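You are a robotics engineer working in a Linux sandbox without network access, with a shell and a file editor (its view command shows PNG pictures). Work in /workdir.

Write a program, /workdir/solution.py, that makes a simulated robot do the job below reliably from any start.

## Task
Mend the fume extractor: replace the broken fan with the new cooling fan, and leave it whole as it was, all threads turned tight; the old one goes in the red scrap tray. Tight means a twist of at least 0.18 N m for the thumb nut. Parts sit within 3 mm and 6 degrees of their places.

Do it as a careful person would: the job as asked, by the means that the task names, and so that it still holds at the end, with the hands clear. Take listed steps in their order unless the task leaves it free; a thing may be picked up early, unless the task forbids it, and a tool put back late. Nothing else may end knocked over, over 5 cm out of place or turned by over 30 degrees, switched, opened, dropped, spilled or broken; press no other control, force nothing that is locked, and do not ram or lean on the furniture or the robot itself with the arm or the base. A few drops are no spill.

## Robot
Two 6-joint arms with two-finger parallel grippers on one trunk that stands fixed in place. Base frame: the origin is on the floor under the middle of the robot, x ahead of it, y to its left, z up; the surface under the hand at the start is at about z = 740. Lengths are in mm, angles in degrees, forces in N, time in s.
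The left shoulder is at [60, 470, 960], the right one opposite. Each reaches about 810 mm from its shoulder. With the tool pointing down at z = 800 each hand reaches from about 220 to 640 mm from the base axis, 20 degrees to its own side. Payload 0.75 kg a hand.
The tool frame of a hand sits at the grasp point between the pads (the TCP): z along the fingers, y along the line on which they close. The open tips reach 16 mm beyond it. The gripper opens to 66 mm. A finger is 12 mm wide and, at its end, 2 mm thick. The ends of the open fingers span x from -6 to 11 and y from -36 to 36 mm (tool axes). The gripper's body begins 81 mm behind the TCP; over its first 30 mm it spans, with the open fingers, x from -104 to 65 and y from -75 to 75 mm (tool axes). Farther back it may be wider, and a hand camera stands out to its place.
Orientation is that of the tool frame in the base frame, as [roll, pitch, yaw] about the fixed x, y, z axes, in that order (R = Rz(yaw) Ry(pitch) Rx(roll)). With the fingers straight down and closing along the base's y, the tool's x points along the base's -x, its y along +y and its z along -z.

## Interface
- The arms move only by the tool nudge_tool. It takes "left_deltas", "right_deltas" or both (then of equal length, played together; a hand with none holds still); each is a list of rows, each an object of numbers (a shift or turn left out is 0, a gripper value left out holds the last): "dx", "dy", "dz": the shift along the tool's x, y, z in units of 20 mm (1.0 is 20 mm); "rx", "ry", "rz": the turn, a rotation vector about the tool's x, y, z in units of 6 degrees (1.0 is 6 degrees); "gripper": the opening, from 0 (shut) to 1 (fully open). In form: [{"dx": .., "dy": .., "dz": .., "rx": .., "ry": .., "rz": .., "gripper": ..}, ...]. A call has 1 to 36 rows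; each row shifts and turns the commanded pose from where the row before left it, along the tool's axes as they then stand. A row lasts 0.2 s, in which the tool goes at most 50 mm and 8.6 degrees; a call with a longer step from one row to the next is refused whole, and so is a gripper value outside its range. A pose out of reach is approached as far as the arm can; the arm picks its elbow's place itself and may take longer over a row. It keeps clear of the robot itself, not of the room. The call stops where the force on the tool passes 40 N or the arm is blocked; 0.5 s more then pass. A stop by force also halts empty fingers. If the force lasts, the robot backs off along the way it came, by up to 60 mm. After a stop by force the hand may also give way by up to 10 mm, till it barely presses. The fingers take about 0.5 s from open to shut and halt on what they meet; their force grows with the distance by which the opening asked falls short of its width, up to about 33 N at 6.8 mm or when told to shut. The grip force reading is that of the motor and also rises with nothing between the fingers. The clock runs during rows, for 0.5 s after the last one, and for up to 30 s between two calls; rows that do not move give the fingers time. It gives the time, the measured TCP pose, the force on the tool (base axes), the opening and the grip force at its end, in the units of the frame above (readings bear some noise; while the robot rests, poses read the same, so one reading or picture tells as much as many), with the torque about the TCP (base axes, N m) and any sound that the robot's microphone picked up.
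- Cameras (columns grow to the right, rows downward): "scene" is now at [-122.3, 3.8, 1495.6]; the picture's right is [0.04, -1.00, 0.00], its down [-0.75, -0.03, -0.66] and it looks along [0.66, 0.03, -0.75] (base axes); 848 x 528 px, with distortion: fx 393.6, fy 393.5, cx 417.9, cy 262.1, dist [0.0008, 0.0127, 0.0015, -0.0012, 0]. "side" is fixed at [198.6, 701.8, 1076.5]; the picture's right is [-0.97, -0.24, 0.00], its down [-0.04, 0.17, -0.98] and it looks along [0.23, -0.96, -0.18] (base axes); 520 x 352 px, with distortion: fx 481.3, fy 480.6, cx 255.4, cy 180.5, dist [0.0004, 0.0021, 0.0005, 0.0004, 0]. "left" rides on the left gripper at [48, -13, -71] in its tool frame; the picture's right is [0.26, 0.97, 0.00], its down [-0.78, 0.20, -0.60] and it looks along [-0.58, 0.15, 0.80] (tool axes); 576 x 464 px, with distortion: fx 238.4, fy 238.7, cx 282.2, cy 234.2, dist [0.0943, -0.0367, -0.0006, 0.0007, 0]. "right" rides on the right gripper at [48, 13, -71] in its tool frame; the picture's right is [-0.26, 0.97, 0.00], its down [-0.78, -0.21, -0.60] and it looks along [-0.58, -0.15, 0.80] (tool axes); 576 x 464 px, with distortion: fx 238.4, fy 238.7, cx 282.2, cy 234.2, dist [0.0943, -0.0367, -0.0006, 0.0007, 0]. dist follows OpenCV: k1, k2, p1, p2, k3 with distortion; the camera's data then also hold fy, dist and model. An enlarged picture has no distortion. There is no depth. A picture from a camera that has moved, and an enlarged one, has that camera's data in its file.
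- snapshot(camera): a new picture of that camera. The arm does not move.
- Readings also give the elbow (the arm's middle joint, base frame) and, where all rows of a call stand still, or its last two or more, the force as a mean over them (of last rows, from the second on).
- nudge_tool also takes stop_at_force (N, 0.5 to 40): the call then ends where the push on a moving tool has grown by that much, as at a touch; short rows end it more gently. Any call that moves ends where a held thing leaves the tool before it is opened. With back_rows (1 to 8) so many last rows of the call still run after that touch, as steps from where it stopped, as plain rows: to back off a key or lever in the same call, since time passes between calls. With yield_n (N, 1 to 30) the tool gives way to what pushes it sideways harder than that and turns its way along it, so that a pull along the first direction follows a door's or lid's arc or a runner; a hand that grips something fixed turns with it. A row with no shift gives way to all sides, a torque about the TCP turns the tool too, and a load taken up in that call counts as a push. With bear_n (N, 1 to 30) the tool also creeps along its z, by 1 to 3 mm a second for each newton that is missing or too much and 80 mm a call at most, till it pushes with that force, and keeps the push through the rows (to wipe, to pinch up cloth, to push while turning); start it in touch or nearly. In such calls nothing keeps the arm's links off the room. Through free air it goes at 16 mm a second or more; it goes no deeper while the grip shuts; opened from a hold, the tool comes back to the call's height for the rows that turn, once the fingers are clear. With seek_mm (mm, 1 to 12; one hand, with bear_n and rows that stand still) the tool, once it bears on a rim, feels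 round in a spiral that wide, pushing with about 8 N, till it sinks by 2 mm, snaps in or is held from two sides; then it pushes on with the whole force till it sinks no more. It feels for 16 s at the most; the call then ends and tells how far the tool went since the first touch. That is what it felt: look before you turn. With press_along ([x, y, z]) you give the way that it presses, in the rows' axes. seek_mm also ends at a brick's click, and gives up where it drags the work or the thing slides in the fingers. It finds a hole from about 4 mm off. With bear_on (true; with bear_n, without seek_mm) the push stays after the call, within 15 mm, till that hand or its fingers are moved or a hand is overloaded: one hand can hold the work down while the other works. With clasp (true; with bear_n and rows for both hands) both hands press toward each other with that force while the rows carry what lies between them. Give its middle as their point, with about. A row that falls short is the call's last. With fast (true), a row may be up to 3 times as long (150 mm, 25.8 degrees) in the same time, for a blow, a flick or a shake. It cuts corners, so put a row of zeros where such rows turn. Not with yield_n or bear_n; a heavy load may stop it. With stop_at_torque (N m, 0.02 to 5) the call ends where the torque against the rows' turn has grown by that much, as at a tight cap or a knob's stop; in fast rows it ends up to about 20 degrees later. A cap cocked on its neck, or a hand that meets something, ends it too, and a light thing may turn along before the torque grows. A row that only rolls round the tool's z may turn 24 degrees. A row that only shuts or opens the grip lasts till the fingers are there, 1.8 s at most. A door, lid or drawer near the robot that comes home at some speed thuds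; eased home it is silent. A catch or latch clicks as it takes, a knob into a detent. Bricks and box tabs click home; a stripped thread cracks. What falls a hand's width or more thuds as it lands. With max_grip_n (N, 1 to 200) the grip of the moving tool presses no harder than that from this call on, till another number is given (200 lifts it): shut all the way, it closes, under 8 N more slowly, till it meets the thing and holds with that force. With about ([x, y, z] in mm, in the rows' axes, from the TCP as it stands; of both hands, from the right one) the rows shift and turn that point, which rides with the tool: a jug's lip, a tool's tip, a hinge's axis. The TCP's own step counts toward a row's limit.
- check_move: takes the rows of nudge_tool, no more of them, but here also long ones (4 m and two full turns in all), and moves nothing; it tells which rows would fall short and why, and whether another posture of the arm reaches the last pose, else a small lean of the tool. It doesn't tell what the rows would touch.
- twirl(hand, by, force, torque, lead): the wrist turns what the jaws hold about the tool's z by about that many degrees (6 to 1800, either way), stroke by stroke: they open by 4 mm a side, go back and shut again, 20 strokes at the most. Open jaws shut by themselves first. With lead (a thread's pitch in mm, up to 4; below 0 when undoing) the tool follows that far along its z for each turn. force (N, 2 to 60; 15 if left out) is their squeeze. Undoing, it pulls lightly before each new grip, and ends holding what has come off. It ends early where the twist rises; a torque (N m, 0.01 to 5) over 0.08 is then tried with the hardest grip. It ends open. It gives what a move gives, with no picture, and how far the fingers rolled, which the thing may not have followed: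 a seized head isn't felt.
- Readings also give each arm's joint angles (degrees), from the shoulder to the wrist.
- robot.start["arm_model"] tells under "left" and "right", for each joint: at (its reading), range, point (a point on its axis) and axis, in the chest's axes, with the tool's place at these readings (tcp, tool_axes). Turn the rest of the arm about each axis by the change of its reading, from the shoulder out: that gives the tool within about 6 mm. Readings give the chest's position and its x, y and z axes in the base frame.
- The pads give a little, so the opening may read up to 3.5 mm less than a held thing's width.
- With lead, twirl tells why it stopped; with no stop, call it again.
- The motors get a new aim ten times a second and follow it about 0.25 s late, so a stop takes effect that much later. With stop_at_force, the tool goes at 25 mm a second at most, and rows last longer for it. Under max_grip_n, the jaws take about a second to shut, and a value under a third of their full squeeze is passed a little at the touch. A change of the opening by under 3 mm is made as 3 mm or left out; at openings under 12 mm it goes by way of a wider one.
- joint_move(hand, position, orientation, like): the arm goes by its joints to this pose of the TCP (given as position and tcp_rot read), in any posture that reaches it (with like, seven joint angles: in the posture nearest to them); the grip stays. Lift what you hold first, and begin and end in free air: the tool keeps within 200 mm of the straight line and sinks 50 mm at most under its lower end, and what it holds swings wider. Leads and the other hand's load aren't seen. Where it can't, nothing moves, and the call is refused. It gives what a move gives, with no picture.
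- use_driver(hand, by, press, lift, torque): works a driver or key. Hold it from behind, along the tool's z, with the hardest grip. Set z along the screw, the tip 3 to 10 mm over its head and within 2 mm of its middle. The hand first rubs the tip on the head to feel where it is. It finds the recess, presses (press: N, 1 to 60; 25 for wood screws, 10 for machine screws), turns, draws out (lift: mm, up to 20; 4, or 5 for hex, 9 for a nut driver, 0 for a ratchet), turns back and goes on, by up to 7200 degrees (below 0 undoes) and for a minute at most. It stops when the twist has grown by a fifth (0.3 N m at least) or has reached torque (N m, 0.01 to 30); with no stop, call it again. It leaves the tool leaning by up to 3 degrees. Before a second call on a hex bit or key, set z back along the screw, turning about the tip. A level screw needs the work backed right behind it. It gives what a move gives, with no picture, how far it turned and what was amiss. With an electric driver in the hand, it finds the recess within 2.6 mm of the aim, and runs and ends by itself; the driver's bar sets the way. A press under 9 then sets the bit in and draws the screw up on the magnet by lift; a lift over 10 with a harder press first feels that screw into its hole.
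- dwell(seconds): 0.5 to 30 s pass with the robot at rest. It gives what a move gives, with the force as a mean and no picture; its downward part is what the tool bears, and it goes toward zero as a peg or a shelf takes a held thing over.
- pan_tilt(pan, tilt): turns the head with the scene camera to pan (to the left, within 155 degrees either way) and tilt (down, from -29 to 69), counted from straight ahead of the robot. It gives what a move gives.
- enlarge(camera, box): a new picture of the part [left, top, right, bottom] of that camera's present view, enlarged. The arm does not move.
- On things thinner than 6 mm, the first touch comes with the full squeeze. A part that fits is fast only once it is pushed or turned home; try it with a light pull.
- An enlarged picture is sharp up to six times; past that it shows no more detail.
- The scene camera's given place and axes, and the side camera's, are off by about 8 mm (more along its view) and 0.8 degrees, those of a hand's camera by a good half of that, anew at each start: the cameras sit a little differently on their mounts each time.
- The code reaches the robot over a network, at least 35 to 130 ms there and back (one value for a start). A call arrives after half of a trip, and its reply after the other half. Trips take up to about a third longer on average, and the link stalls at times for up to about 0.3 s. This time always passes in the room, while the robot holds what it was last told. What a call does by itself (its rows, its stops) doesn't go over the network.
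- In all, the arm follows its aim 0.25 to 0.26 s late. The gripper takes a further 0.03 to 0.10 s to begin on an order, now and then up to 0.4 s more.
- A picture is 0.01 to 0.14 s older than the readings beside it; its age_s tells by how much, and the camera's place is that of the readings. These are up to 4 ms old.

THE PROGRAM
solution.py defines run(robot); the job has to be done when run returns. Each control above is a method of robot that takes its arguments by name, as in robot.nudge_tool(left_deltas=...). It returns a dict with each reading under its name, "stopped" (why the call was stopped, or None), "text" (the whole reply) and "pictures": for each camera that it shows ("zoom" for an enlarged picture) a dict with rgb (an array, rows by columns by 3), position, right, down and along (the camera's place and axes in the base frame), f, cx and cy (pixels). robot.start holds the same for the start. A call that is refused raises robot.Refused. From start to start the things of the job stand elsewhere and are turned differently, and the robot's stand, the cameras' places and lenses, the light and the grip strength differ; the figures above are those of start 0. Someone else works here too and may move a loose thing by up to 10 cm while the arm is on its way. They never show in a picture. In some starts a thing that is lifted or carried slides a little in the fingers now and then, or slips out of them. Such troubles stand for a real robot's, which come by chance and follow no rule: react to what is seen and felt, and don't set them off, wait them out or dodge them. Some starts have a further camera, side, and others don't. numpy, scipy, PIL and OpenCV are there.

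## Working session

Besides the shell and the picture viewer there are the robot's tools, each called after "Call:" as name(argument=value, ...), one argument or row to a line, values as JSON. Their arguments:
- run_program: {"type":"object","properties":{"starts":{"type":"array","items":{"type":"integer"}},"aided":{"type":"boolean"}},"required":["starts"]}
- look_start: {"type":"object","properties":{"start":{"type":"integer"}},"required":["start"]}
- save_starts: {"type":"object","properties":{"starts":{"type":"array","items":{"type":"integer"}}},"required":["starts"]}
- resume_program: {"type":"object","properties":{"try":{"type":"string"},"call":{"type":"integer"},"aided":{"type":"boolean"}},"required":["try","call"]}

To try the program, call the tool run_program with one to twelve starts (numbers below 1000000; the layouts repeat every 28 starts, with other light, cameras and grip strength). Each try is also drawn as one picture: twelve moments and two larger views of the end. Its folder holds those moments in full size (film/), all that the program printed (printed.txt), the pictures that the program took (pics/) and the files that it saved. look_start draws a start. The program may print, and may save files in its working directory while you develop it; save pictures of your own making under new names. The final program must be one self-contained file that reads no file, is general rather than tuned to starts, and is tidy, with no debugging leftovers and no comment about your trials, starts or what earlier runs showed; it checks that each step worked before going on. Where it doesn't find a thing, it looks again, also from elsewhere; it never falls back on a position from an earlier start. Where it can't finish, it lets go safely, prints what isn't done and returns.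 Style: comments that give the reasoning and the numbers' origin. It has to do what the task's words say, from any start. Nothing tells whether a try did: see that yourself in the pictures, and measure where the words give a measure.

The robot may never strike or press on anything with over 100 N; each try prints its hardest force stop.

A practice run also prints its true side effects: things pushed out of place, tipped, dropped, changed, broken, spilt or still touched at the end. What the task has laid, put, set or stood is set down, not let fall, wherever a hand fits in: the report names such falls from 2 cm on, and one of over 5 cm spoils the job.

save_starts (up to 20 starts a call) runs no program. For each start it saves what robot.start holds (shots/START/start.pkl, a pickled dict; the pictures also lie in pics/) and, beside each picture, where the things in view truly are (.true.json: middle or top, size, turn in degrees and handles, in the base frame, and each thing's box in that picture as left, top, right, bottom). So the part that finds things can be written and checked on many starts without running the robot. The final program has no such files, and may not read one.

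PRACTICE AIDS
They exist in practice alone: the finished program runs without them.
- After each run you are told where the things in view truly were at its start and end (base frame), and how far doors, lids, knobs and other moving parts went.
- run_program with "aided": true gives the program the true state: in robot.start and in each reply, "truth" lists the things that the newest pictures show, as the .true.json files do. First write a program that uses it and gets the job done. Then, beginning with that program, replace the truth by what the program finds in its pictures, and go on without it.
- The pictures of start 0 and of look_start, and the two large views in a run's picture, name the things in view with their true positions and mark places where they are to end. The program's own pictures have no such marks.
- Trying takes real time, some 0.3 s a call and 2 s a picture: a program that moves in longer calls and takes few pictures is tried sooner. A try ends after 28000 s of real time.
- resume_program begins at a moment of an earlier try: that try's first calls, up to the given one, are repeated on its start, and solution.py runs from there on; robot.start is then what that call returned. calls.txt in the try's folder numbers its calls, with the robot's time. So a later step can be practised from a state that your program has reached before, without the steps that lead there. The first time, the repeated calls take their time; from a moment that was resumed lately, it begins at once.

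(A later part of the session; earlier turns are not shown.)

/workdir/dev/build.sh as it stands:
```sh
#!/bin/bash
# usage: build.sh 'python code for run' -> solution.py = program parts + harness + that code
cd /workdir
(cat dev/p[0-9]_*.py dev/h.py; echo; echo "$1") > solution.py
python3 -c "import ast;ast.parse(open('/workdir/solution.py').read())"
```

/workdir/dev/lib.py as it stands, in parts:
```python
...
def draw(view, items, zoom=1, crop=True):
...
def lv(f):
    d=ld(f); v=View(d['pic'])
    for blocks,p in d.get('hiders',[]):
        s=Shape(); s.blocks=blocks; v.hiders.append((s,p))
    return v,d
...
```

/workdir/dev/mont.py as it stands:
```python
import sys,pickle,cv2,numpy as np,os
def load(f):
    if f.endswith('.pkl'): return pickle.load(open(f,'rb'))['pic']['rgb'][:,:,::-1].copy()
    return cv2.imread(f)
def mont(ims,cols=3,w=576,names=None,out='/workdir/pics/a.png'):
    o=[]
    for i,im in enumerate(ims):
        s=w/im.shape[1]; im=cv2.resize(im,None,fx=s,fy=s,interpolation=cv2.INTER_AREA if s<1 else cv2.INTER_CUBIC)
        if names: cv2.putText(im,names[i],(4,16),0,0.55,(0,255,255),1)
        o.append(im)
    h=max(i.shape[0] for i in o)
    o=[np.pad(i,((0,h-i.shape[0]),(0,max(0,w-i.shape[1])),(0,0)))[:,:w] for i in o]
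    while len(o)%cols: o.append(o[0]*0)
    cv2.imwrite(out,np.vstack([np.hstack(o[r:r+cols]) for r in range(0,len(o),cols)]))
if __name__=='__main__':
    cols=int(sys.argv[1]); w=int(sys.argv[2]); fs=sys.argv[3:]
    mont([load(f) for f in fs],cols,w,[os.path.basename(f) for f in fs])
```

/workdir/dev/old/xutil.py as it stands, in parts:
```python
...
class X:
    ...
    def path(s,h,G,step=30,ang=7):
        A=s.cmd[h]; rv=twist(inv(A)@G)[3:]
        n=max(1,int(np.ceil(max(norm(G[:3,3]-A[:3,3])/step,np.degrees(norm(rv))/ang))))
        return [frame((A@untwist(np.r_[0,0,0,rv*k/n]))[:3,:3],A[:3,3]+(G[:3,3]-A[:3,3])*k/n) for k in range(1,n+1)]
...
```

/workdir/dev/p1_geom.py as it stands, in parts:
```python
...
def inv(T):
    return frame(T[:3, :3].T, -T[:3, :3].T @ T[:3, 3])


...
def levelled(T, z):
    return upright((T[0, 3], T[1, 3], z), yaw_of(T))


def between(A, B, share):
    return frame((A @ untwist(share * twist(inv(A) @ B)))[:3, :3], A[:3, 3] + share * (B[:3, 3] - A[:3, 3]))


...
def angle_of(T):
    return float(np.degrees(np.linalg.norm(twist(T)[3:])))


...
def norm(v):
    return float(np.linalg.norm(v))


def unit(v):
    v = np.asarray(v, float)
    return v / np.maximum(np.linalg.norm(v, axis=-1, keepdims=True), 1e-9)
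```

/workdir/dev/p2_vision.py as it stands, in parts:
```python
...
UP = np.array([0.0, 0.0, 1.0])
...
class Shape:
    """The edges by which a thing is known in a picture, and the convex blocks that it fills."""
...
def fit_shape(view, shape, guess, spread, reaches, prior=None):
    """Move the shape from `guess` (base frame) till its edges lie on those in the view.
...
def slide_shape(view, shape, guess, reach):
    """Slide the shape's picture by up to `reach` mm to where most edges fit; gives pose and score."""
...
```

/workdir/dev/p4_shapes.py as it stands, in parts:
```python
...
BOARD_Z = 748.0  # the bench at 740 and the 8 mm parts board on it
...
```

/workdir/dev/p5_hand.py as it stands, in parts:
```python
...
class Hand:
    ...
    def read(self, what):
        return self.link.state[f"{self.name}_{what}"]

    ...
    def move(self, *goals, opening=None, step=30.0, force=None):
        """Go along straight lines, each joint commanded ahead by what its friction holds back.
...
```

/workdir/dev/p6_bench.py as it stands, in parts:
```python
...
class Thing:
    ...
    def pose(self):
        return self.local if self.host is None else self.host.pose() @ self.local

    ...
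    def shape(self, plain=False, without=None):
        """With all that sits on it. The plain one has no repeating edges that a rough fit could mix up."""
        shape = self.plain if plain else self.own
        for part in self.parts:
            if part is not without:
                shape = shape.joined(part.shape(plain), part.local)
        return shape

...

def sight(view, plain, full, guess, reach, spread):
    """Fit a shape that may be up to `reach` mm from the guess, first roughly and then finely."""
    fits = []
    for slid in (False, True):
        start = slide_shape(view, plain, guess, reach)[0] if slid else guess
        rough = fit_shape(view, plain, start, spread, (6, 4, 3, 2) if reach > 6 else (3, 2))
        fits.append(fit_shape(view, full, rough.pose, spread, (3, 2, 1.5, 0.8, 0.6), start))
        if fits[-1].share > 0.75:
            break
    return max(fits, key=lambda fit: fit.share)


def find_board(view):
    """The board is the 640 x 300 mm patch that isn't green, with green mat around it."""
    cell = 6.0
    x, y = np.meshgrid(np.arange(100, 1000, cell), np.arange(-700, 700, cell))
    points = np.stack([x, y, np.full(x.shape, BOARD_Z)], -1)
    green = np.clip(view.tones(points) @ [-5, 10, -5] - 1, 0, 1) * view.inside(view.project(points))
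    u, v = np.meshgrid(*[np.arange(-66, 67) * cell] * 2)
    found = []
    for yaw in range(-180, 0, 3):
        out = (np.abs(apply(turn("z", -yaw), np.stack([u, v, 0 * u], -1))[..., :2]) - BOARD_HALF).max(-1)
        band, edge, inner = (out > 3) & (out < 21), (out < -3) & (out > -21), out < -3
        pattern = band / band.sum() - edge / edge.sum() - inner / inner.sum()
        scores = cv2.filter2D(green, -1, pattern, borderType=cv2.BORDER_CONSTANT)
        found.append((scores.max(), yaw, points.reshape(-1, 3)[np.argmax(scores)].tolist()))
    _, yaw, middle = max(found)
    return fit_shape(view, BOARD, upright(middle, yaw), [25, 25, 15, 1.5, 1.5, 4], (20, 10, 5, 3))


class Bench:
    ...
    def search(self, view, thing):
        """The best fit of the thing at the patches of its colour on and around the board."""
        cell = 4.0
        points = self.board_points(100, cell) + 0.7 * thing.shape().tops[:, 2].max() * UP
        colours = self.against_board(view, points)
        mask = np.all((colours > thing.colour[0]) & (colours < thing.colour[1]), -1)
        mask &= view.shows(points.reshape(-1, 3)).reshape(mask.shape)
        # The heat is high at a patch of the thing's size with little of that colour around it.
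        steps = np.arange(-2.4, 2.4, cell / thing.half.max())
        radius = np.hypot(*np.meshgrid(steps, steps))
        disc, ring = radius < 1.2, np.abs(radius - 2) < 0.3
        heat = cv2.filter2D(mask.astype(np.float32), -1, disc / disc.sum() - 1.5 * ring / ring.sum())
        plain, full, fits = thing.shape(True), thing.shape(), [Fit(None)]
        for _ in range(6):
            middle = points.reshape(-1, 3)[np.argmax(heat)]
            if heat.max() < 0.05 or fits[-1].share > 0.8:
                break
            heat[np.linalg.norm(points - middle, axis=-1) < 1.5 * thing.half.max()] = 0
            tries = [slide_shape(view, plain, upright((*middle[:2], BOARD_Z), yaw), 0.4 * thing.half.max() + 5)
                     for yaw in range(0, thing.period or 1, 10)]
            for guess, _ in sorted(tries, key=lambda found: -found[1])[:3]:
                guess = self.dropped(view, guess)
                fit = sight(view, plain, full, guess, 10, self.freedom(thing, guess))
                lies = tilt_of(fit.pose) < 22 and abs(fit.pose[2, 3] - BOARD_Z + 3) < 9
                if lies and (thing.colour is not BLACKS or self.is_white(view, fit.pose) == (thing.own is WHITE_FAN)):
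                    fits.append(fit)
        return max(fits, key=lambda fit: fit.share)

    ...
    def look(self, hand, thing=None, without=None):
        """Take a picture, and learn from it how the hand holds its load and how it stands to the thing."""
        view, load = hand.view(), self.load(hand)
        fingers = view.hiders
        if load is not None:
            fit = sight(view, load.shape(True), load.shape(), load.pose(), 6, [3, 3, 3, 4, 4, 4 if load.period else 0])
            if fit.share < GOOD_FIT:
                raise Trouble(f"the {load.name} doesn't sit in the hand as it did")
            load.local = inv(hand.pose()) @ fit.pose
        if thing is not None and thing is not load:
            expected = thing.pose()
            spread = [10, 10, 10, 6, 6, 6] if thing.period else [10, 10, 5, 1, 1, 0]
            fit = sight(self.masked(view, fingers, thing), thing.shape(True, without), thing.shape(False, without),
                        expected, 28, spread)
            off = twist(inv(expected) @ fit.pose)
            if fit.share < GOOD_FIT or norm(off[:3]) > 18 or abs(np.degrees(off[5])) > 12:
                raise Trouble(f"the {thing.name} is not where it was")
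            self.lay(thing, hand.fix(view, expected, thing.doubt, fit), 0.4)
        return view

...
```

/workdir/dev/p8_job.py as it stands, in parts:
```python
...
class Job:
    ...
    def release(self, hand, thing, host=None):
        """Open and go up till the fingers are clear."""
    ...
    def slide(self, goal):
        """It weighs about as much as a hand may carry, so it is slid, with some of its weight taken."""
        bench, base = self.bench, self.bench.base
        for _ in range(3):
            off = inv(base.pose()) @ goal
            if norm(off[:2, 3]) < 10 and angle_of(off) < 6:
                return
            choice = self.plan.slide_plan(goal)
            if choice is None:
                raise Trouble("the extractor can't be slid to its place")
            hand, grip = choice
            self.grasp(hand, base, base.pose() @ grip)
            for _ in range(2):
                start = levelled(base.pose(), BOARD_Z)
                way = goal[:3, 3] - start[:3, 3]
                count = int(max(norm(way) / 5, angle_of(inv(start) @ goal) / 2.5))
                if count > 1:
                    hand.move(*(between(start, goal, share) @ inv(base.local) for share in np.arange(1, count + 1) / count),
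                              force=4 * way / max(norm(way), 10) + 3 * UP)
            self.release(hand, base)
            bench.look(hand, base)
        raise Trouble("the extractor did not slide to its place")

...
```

```bash
cd /workdir; grep -v "   T " runs/026_start20/log.txt | cut -c1-170 | head -90
```

```text
[0 0] STEP 0 find the things
[2 4]   l 14  [309.3 420.6 980.9] F [ 4.5 -1.9  1.8] Tz -0.02 gap 66.0 
[4 8]   r 13  [ 308.7 -420.   980.6] F [4.  1.7 1.4] Tz -0.02 gap 66.0 
[8 13]   l 11 [66] [380.6 229.4 940.8] F [-5.2  3.7 -0.9] Tz 0.03 gap 66.0 
[9 13]    fingers True [ 46.2 -16.  -71.8 -31.5 -24.3  72.8]
[10 13]    err left [-0.3  0.7  0.6  0.4 -0.6  3.9] [17.5 -1.  -8.4]
[10 13]    align True
[11 16]   l 12  [292.7 421.2 994.8] F [ 4.4 -1.2  0.2] Tz 0.04 gap 66.0 
[12 19]   r 11 [66] [ 381.6 -229.   940. ] F [-4.2 -3.1 -1.2] Tz -0.02 gap 66.0 
[13 19]    fingers True [ 46.   11.5 -69.1 -25.6 -33.3 100.7]
[14 19]    err right [ 0.   0.   0.1  1.7  1.4 -0.2] [1.1 3.2 1.5]
[14 19]    align True
[14 19] survey
[15 22]   r 12  [ 313.4 -427.6  978.6] F [ 4.3  1.2 -0.2] Tz 0.01 gap 66.0 
[16 22]    fit search extractor 0.90 648 [-0.3 -0.3 -0.6 -0.4 -0.2 -3.6]
[16 22]    fit search extractor 0.90 648 [-1.7  3.4 -0.6 -0.4 -0.2  6.3]
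[16 22]    fit search extractor 0.36 263 [-2.9 -6.7  0.8 -0.3  0.6 -7.5]
[16 22]    fit search extractor 0.12 78 [-5.   1.9  1.4 -1.7  3.7 -0.1]
[16 22]    fit search extractor 0.13 92 [-10.9  -0.8   3.3  -1.6   1.5  -3.6]
[16 22]    fit search extractor 0.13 94 [-7.3  0.  -4.9  2.1  5.9 -2.2]
[16 22]    fit search extractor 0.09 64 [ 0.6  4.2  3.3 -0.5  0.3  3.6]
[16 22]    fit search extractor 0.09 71 [ 5.4 -7.3 -1.5  0.3 -4.2 -2.2]
[16 22]    fit search extractor 0.09 62 [ 1.  -1.3 -0.7 -1.8  0.8  0.5]
[16 22]    fit search scrap tray 0.84 58 [-0.2  0.4 -1.2  0.3  1.6 -4.1]
[16 22]    fit search scrap tray 0.86 68 [ 0.5 -0.8 -1.1  1.1 -1.4  2.6]
[16 22]    fit search scrap tray 0.61 43 [ 0.5 -1.   0.   0.2 -0.6 -3.4]
[16 22]    fit search scrap tray 0.41 29 [ 0.2 -0.2  3.1 -0.   0.3  4.1]
[16 22]    fit search scrap tray 0.47 34 [ 0.   4.9 -0.  -0.6  0.6 -2.8]
[16 22]    fit search scrap tray 0.47 33 [ 0.2  0.4  0.1 -0.4 -0.5 -3.4]
[16 22]    fit search new fan 0.16 26 [ 2.3 -8.   5.7  6.1 12.9  3.3]
[16 22]    fit search new fan 0.09 20 [ 7.7 -4.2  4.7 -0.7 -6.1 -1.5]
[16 22]    fit search new fan 0.19 27 [ 7.5 13.6  7.1  4.4 18.7  3.5]
[16 22]    fit search new fan 0.86 192 [-0.3  0.1  0.4 -0.1 -0.   2.4]
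[16 22]    fit search new fan 0.86 193 [ 0.3  1.1  0.4 -0.  -0.  -7.6]
[16 22]    fit search new fan 0.86 193 [ 0.9 -0.3  0.4 -0.1 -0.  12.4]
[17 25] DONE extractor[399  13 748  76] scrap[ 387 -311  748  173] cover[399  13 788  76] new[ 325 -148  748   23] thumb[383 -50 835  76] thumb[415  76 835  76]
[17 25] STEP 1 bring the extractor within reach
[17 25]    working [399.2  12.7  75.9]
[17 25] slide
[18 28] DONE extractor[399  13 748  76] scrap[ 387 -311  748  173] cover[399  13 788  76] new[ 325 -148  748   23] thumb[383 -50 835  76] thumb[415  76 835  76]
[18 28] STEP 2 take off the first nut
[19 35]   r 31 [38] [389.4 -52.2 900.2] F [-5.4 -6.4 -1.2] Tz 0.06 gap 38.0 
[20 35]    fit look extractor 0.93 266 [-2.5  2.7 -0.3  0.4  0.1 -0.1]
[20 35]    err right [-0.   0.   0.1  1.4  1.  -0.2] [1.  4.2 1.7]
[21 36]   r 5  [387.6 -54.4 872.8] F [-0.2  1.3  2.3] Tz 0.01 gap 38.0 
[22 36]    fit look extractor 0.88 159 [ 0.2  0.1  0.6 -0.1 -0.5  0. ]
[22 36]    err right [-0.1  0.   0.   1.4  1.2 -0.3] [1.2 5.1 1.4]
[22 36]    fit measure thumb nut 0.94 62 [ 0.5 -0.   0.4  0.  -0.1  0. ]
[22 36]    LIFT 0.4
[23 38]   r 4  [387.6 -54.2 855.2] F [0.4 0.3 3.1] Tz -0.01 gap 38.0 
[24 45]   r 29 [0, 38] [387.5 -54.7 855.4] F [2.4 2.1 0. ] Tz -0.02 gap 37.6 
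[25 45]    fit look extractor 0.95 159 [ 0.7 -1.7  0.2 -0.4 -0.4 -0.9]
[25 45]    err right [-0.1  0.   0.1  1.6  1.4 -0.5] [1.4 5.8 1.6]
[25 45]    fit measure thumb nut 0.85 56 [-0.   0.1  0.7  0.1  0.1  0. ]
[25 45]    LIFT 1.1
[26 52]   r 29 [0, 38] [387.5 -54.1 856.2] F [1.6 1.8 0.4] Tz -0.01 gap 38.0 
[27 52]    fit look extractor 0.95 164 [ 0.3  0.8  0.2  0.  -0.3  0.6]
[27 52]    err right [-0.1  0.   0.1  1.5  1.5 -0.4] [1.6 6.  1.3]
[27 52]    fit measure thumb nut 0.82 54 [-0.  -0.   0.8  0.1  0.1 -0. ]
[27 52]    LIFT 1.9
[28 60]   r 29 [0, 38] [388.2 -54.2 856.7] F [2.3 2.7 0.1] Tz -0.01 gap 38.4 
[29 60]    fit look extractor 0.95 165 [ 0.2  0.2 -0.1  0.2 -0.2 -0.1]
[29 60]    err right [-0.1 -0.   0.1  1.4  1.5 -0.4] [1.6 6.2 1.3]
[29 60]    fit measure thumb nut 0.85 56 [ 0.  -0.   0.8  0.   0.1  0. ]
[29 60]    LIFT 2.7
[30 61]   r 2  [387.1 -53.5 857. ] F [ 0.7  2.8 -0.7] Tz 0.0 gap 38.4 
[31 62]   r 2  [387.2 -53.7 857. ] F [ 2.   2.5 -1.2] Tz -0.02 gap 38.4 
[32 63]   r 2  [387.2 -53.7 857. ] F [ 1.4  2.3 -0.4] Tz 0.0 gap 38.4 
[33 70]   r 29 [0, 38] [387.9 -54.3 857.8] F [-0.8 -2.  -0.1] Tz 0.04 gap 38.0 
[34 70]    fit look extractor 0.94 162 [ 0.2  0.4  0.1  0.  -0.   0.3]
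[34 70]    err right [-0.1  0.   0.1  1.4  1.5 -0.4] [1.6 6.1 1.3]
[34 70]    fit measure thumb nut 0.83 55 [ 0.  -0.   0.8  0.1  0.   0. ]
[34 70]    LIFT 3.6
[35 78]   r 29 [0, 38] [387.5 -54.5 858.3] F [-3.2 -3.6 -1. ] Tz -0.01 gap 38.0 
[36 78]    fit look extractor 0.48 77 [ 2.2  0.   0.7  0.3 -0.3 -0.2]
[36 78] Traceback (most recent call last):
  File "solution.py", line 1704, in run_steps
    try: job.attempt(step) if hasattr(job,'attempt') else step()
                                                          ~~~~^^
  File "solution.py", line 1625, in <lambda>
    ("take off the first nut", lambda: self.unscrew(-1)),
                                       ~~~~~~~~~~~~^^^^
  File "solution.py", line 1503, in unscrew
    lift = self.nut_lift(hand, side)
  File "solution.py", line 1671, in g
    r=f(self,*a,**k)
  File "solution.py", line 1479, in nut_lift
    bench.measure(bench.look(hand, bench.base, without=nut), nut, [1, 1, 4, 0.5, 0.5, 0])
                  ~~~~~~~~~~^^^^^^^^^^^^^^^^^^^^^^^^^^^^^^^
  File "solution.py", line 1671, in g
```

```bash
cd /workdir; sed -n '/STEP 1/,$p' runs/026_start7/log.txt | cut -c1-150 | grep -v "   T \|err" | head -60
```

```text
[17 26] STEP 1 bring the extractor within reach
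[17 26]    working [360.  -20.  107.9]
[17 26] slide
[17 26] grasp left extractor
[18 31]   l 16 [66] [449.2  71.3 907.5] F [ 0.  -1.   1.6] Tz 0.02 gap 66.0 
[19 31]    fit look extractor 0.94 573 [ 0.3  3.2  0.5 -0.1  0.1  0.2]
[20 33]   l 6  [445.4  72.7 872.4] F [ 0.4 -0.7  2.2] Tz 0.0 gap 66.0 
[21 33]    fit look extractor 0.93 580 [ 0.5  0.5  0.  -0.  -0.1 -0. ]
[22 34]   l 2  [444.4  71.6 871. ] F [ 2.4 -3.  -0.5] Tz 0.01 gap 66.0 
[23 37]   l 12  [444.9  71.7 809.5] F [ 1.2 -0.3  2.6] Tz 0.03 gap 66.0 
[24 38]   l 2 [0] [445.   72.  809.5] F [-5.   4.5 -0.5] Tz 0.03 gap 57.2 
[25 43]   l 22  [355.6  47.  809.4] F [12.1 -5.5 -0.8] Tz 0.32 gap 57.2 
[26 45]   l 5  [354.   46.3 809.5] F [-3.8 13.4 -0.6] Tz 0.58 gap 57.2 
[26 45] release left extractor
[27 46]   l 2 [66] [354.2  47.1 808.2] F [ 4.2 -5.  -1.4] Tz -0.02 gap 66.0 
[28 49]   l 11  [353.2  49.3 877.6] F [ 1.6 -2.1 -3.5] Tz -0.01 gap 66.0 
[29 49]    fit look extractor 0.93 583 [-0.7 -0.5 -0.   0.   0.1  0.5]
[29 49] grasp left extractor
[30 50]   l 4 [66] [361.9  24.1 907.6] F [-5.   6.7 -1.1] Tz -0.02 gap 66.0 
[31 50]    fit look extractor 0.93 509 [ 0.6 -0.2  0.   0.  -0.2 -0. ]
[32 52]   l 6  [362.5  23.9 870.7] F [-1.6  2.6  1.1] Tz 0.03 gap 66.0 
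[33 53]   l 2  [364.5  22.2 870.4] F [ 2.9 -4.   0.8] Tz -0.01 gap 66.0 
[34 53]    fit look extractor 0.91 488 [-0.2 -0.   0.3 -0.  -0.   0. ]
[35 56]   l 12  [363.4  23.4 807.3] F [ 0.3 -0.7  2.3] Tz -0.01 gap 66.0 
[36 57]   l 2  [363.7  22.8 807.5] F [-3.3  6.5  0.3] Tz -0.02 gap 66.0 
[37 59]   l 2 [0] [363.9  22.7 807.4] F [ 4.5 -6.9  1.5] Tz -0.01 gap 57.0 
[38 60]   l 5  [363.9  22.5 807.4] F [-4.5 13.8  0.3] Tz 0.49 gap 57.0 
[39 62]   l 5  [363.9  22.4 807.4] F [-4.4 15.8 -0.4] Tz 0.55 gap 57.0 
[39 62] release left extractor
[40 63]   l 2 [66] [363.3  22.7 806.4] F [ 3.9 -6.9 -1.1] Tz -0.01 gap 66.0 
[41 66]   l 12  [362.4  23.6 877.3] F [ 1.4 -3.3 -3.2] Tz -0.02 gap 66.0 
[42 66]    fit look extractor 0.92 503 [-0.1 -0.3  0.4 -0.   0.1  0. ]
[42 66] grasp left extractor
[43 67]   l 3 [66] [362.5  24.5 902. ] F [-3.3  5.1 -1.4] Tz 0.02 gap 66.0 
[44 67]    fit look extractor 0.93 508 [-0.1  0.  -0.6  0.  -0.   0. ]
[45 69]   l 5  [363.3  23.8 869.1] F [ 1.2 -0.3  2. ] Tz 0.03 gap 66.0 
[46 70]   l 2  [363.5  23.3 870.2] F [-4.7  6.9 -0.3] Tz -0.03 gap 66.0 
[47 70]    fit look extractor 0.91 492 [0.  0.1 0.3 0.  0.  0. ]
[48 71]   l 2  [364.3  21.2 870.4] F [ 2.5 -4.7  0.3] Tz 0.04 gap 66.0 
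[49 74]   l 12  [363.3  23.1 807.3] F [ 0.4 -0.9  2.1] Tz 0.0 gap 66.0 
[50 75]   l 2  [363.3  22.8 807.9] F [-4.8  6.4  0.6] Tz 0.05 gap 66.0 
[51 77]   l 2 [0] [363.7  23.1 807.9] F [ 4.3 -6.1  2.6] Tz -0.02 gap 57.0 
[52 78]   l 5  [363.8  22.7 807.9] F [-5.4 15.   1.4] Tz 0.52 gap 57.0 
[53 80]   l 5  [363.7  22.6 807.9] F [-4.2 15.3  2.4] Tz 0.51 gap 57.0 
[53 80] release left extractor
[54 81]   l 2 [66] [363.5  22.2 807.7] F [ 3.1 -5.7 -0.3] Tz -0.02 gap 66.0 
[55 84]   l 11  [363.   22.7 877.9] F [ 1.4 -0.2 -3.7] Tz -0.01 gap 66.0 
[56 84]    fit look extractor 0.92 495 [-0.1 -0.5 -0.1 -0.  -0.1  0.1]
[56 84] Traceback (most recent call last):
  File "solution.py", line 1704, in run_steps
    try: job.attempt(step) if hasattr(job,'attempt') else step()
                                                          ~~~~^^
  File "solution.py", line 1462, in make_room
    self.slide(goal)
    ~~~~~~~~~~^^^^^^
  File "solution.py", line 1671, in g
    r=f(self,*a,**k)
  File "solution.py", line 1451, in slide
    raise Trouble("the extractor did not slide to its place")
<run_path>.Trouble: the extractor did not slide to its place
```

```bash
cd /workdir; cat > dev/sv.py <<'E'
import sys; sys.path.insert(0,'/workdir/dev')
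from lib import *
def shp(d): s=Shape(); s.__dict__.update(d); return s
if __name__=='__main__':
    ims=[];names=[]
    for f in sys.argv[2:]:
        v,d=lv(f); ims.append(draw(v,[(shp(d['full']),d['pose'])],zoom=2,crop=sys.argv[1]=='c')); names.append(f.split('/')[-1])
    mont(ims,min(3,len(ims)),min(1000,1900//min(3,len(ims))),names)
E
ls runs/026_start20; python3 dev/sv.py n runs/026_start20/v0036*
```

```text
calls.txt
ck1.pk
ck2.pk
film
film.png
log.txt
pics
printed.txt
solution.py
v0036_1.pkl
```

View /workdir/pics/a.png

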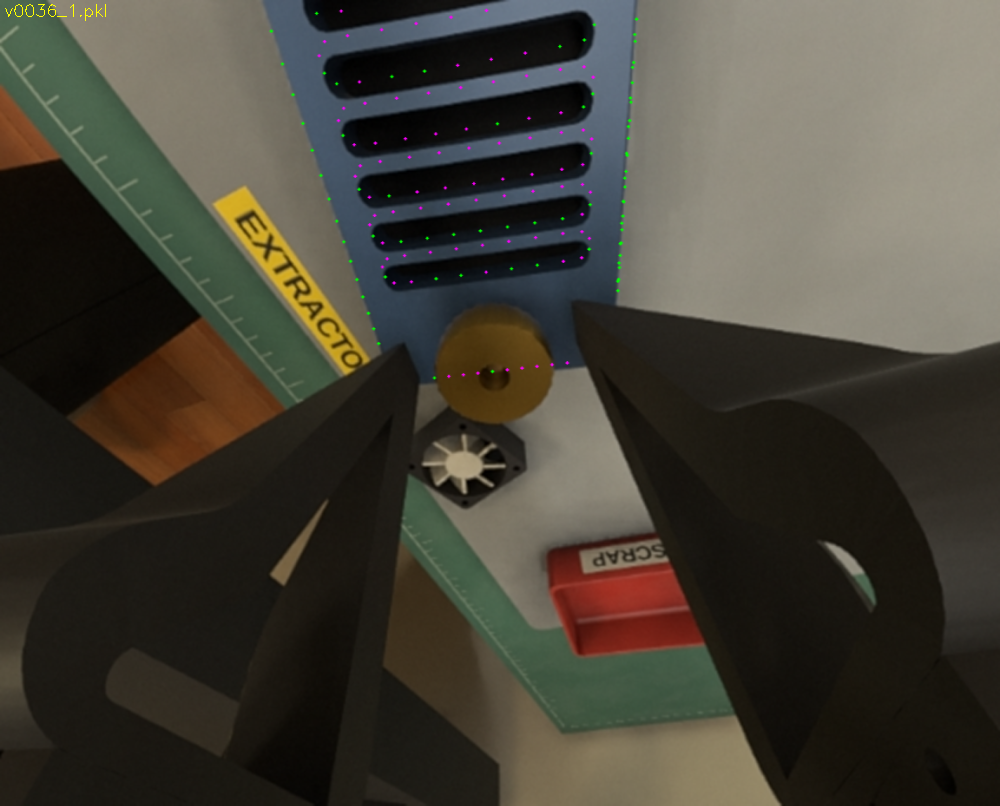

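```bash
cd /workdir; python3 - <<'E'
s=open('dev/p6_bench.py').read()
a=s.index("def sight("); b=s.index("def find_board")
s=s[:a]+'''def sight(view, plain, full, guess, reach, spread):
    """Fit a shape that may be up to `reach` mm from the guess: right there, else roughly first."""
    fine = (3, 2, 1.5, 0.8, 0.6)
    fits = [fit_shape(view, full, guess, spread, fine)]
    for slid in (False, True):
        if max(fit.share for fit in fits) < 0.88:
            start = slide_shape(view, plain, guess, reach)[0] if slid else guess
            rough = fit_shape(view, plain, start, spread, (6, 4, 3, 2) if reach > 6 else (3, 2))
            fits.append(fit_shape(view, full, rough.pose, spread, fine, start))
    return max(fits, key=lambda fit: fit.share)


'''+s[b:]
s=s.replace("thing.shape(True, without), thing.shape(False, without),\n                        expected, 28, spread)","thing.shape(True), thing.shape(False, without), expected, 28, spread)")
s=s.replace("if heat.max() < 0.05 or fits[-1].share > 0.8:","if heat.max() < 0.05 or max(fit.share for fit in fits) > 0.8:")
open('dev/p6_bench.py','w').write(s)
s=open('dev/p8_job.py').read()
a=s.index("            for _ in range(2):\n                start = levelled"); b=s.index("            self.release(hand, base)")
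s=s[:a]+'''            lead = np.eye(4)  # the soft arm must aim beyond the goal to pull the 10 N that it takes
            for _ in range(4):
                start, end = levelled(base.pose(), BOARD_Z), goal @ lead
                count = int(max(norm(end[:3, 3] - start[:3, 3]) / 5, angle_of(inv(start) @ end) / 2.5)) + 1
                hand.move(*(between(start, end, k / count) @ inv(base.local) for k in range(1, count + 1)),
                          force=5 * unit(end[:3, 3] - start[:3, 3]) + 4 * UP)
                off = inv(levelled(base.pose(), BOARD_Z)) @ goal
                if norm(off[:2, 3]) < 5 and angle_of(off) < 3:
                    break
                lead = lead @ between(np.eye(4), off, 0.8)
'''+s[b:]
open('dev/p8_job.py','w').write(s)
E
dev/build.sh 'def run(robot): run_steps(robot)'
```

```text
(no output)
```

Call:
run_program(
  starts=[20,7,12],
  aided=true,
)

```text
start 20: the program ran to its end; ended at 138 s after 66 calls; force stops 0; side effects: none; picture: runs/027_start20/film.png
truly, at the start (base frame, mm): fume extractor base middle [405.0, 4.0, 797.0], turned -105.0 degrees; cooling fan middle [332.0, -156.0, 758.0], turned 112.0 degrees; fan shroud middle [405.0, 4.0, 800.0], turned -105.0 degrees; carbon filter middle [405.0, 4.0, 818.0], turned -105.0 degrees; intake grille middle [405.0, 4.0, 830.0], turned -105.0 degrees; thumb nut middle [421.0, 67.0, 842.0], turned -105.0 degrees; thumb nut middle [389.0, -59.0, 842.0], turned -105.0 degrees; red scrap tray top [393.0, -320.0, 752.0], turned 175.0 degrees; grey parts board middle [439.0, -53.0, 744.0], turned -88.0 degrees; red scrap tray middle [393.0, -320.0, 763.0], turned 175.0 degrees; fume extractor leaflet middle [715.0, -40.0, 873.0], turned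 -90.0 degrees
truly, at the end (base frame, mm): fume extractor base middle [405.0, 4.0, 797.0], turned -105.0 degrees; cooling fan middle [332.0, -156.0, 758.0], turned 112.0 degrees; fan shroud middle [405.0, 4.0, 800.0], turned -105.0 degrees; carbon filter middle [405.0, 4.0, 818.0], turned -105.0 degrees; intake grille middle [405.0, 4.0, 830.0], turned -105.0 degrees; thumb nut middle [422.0, 67.0, 842.0], turned -105.0 degrees; thumb nut middle [480.0, -140.0, 755.0], turned 84.0 degrees; red scrap tray top [393.0, -320.0, 752.0], turned 175.0 degrees; grey parts board middle [439.0, -53.0, 744.0], turned -88.0 degrees; red scrap tray middle [393.0, -320.0, 763.0], turned 175.0 degrees; fume extractor leaflet middle [715.0, -40.0, 873.0], turned -90.0 degrees
ck1@17(24s) ck2@18(27s) ck3@63(127s) FAILED 3 take off the second nut 66 Trouble('the extractor is not where it was')
extractor[399  12 748  76] scrap[ 388 -313  748   -5] cover[399  12 788  76] new[ 326 -148  748   23] thumb[ 475 -133  748  -28] thumb[415  75 835  76]

start 7: the program ran to its end; ended at 133 s after 66 calls; force stops 0; side effects: fx nut is still touched; picture: runs/027_start7/film.png
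truly, at the start (base frame, mm): fume extractor base middle [460.0, 27.0, 797.0], turned -72.0 degrees; cooling fan middle [352.0, -190.0, 758.0], turned 49.0 degrees; fan shroud middle [460.0, 27.0, 800.0], turned -72.0 degrees; carbon filter middle [460.0, 27.0, 818.0], turned -72.0 degrees; intake grille middle [460.0, 27.0, 830.0], turned -72.0 degrees; thumb nut middle [440.0, 89.0, 842.0], turned -72.0 degrees; thumb nut middle [480.0, -35.0, 842.0], turned -72.0 degrees; red scrap tray top [506.0, -279.0, 752.0], turned -87.0 degrees; grey parts board middle [433.0, -37.0, 744.0], turned -87.0 degrees; red scrap tray middle [506.0, -279.0, 763.0], turned -87.0 degrees; fume extractor leaflet middle [715.0, -40.0, 873.0], turned -90.0 degrees
truly, at the end (base frame, mm): fume extractor base middle [339.0, -7.0, 800.0], turned -76.0 degrees; cooling fan middle [352.0, -190.0, 758.0], turned 49.0 degrees; fan shroud middle [339.0, -7.0, 802.0], turned -76.0 degrees; carbon filter middle [339.0, -6.0, 820.0], turned -76.0 degrees; intake grille middle [339.0, -6.0, 832.0], turned -76.0 degrees; thumb nut middle [323.0, 57.0, 842.0], turned -76.0 degrees; thumb nut middle [355.0, -69.0, 851.0], turned -127.0 degrees; red scrap tray top [506.0, -279.0, 752.0], turned -87.0 degrees; grey parts board middle [433.0, -37.0, 744.0], turned -87.0 degrees; red scrap tray middle [506.0, -279.0, 763.0], turned -87.0 degrees; fume extractor leaflet middle [715.0, -40.0, 873.0], turned -90.0 degrees; orange cloth middle [654.0, 427.0, 766.0], its own corners [[540.0, 469.0, 741.0], [680.0, 443.0, 741.0], [796.0, 349.0, 741.0], [598.0, 468.0, 800.0]], 19% lying open
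ck1@17(26s) ck2@33(54s) FAILED 2 take off the first nut 66 Trouble('the nut did not come off its stud')
extractor[346 -13 748 105] scrap[ 508 -286  748   93] cover[346 -13 788 105] new[ 355 -199  748   49] thumb[362 -76 841  53] thumb[328  49 835 105]

start 12: the program ran to its end; ended at 31 s after 19 calls; force stops 0; side effects: none; picture: runs/027_start12/film.png
truly, at the start (base frame, mm): fume extractor base middle [451.0, 63.0, 797.0], turned -97.0 degrees; cooling fan middle [489.0, -198.0, 758.0], turned 47.0 degrees; fan shroud middle [451.0, 63.0, 800.0], turned -97.0 degrees; carbon filter middle [451.0, 63.0, 818.0], turned -97.0 degrees; intake grille middle [451.0, 63.0, 830.0], turned -97.0 degrees; thumb nut middle [459.0, 127.0, 842.0], turned -97.0 degrees; thumb nut middle [443.0, -2.0, 842.0], turned -97.0 degrees; red scrap tray top [505.0, -300.0, 752.0], turned -89.0 degrees; red scrap tray middle [505.0, -300.0, 763.0], turned -89.0 degrees; grey parts board middle [440.0, -56.0, 744.0], turned -89.0 degrees; fume extractor leaflet middle [715.0, -40.0, 873.0], turned -90.0 degrees; orange cloth middle [654.0, 427.0, 766.0], its own corners [[540.0, 469.0, 741.0], [680.0, 443.0, 741.0], [796.0, 349.0, 741.0], [598.0, 468.0, 800.0]], 19% lying open
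truly, at the end (base frame, mm): fume extractor base middle [451.0, 63.0, 797.0], turned -97.0 degrees; cooling fan middle [489.0, -198.0, 758.0], turned 47.0 degrees; fan shroud middle [451.0, 63.0, 800.0], turned -97.0 degrees; carbon filter middle [451.0, 63.0, 818.0], turned -97.0 degrees; intake grille middle [451.0, 63.0, 830.0], turned -97.0 degrees; thumb nut middle [459.0, 127.0, 842.0], turned -97.0 degrees; thumb nut middle [443.0, -2.0, 842.0], turned -97.0 degrees; red scrap tray top [505.0, -300.0, 752.0], turned -89.0 degrees; grey parts board middle [440.0, -56.0, 744.0], turned -89.0 degrees; red scrap tray middle [505.0, -300.0, 763.0], turned -89.0 degrees; fume extractor leaflet middle [715.0, -40.0, 873.0], turned -90.0 degrees; orange cloth middle [654.0, 427.0, 766.0], its own corners [[540.0, 469.0, 741.0], [680.0, 443.0, 741.0], [796.0, 349.0, 741.0], [598.0, 468.0, 800.0]], 19% lying open
ck1@17(26s) FAILED 1 bring the extractor within reach 19 Trouble('the extractor is not where it was')
extractor[442  70 748  83] scrap[ 497 -293  748   91] cover[442  70 788  83] new[ 481 -192  748   47] thumb[434   5 835  83] thumb[449 134 835  83]
```

```bash
cd /workdir; ls; ls dev; wc -l dev/p*.py dev/h.py; ls runs | tail -20; cat dev/build.sh
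```

```text
dev
pics
runs
shots
solution.py
start0
truths.txt
build.sh
calib.py
h.py
lib.py
mont.py
old
p1_geom.py
p2_vision.py
p3_kin.py
p4_shapes.py
p5_hand.py
p6_bench.py
p7_plan.py
p8_job.py
roll.pkl
sv.py
t10.py
t11.py
t12.py
t13.py
t14.py
t9.py
truth0.py
xu2.py
   79 dev/p1_geom.py
  306 dev/p2_vision.py
   45 dev/p3_kin.py
  139 dev/p4_shapes.py
  257 dev/p5_hand.py
  262 dev/p6_bench.py
  159 dev/p7_plan.py
  390 dev/p8_job.py
   73 dev/h.py
 1710 total
015_start20
016_start20
017_start20
018_start20
019_start20
019_start4
020_start0
020_start20
020_start4
021_start20
021_start4
022_start20
023_start20
024_start20
025_start20
026_start20
026_start7
027_start12
027_start20
027_start7
#!/bin/bash
# usage: build.sh 'python code for run' -> solution.py = program parts + harness + that code
cd /workdir
(cat dev/p[0-9]_*.py dev/h.py; echo; echo "$1") > solution.py
python3 -c "import ast;ast.parse(open('/workdir/solution.py').read())"
```

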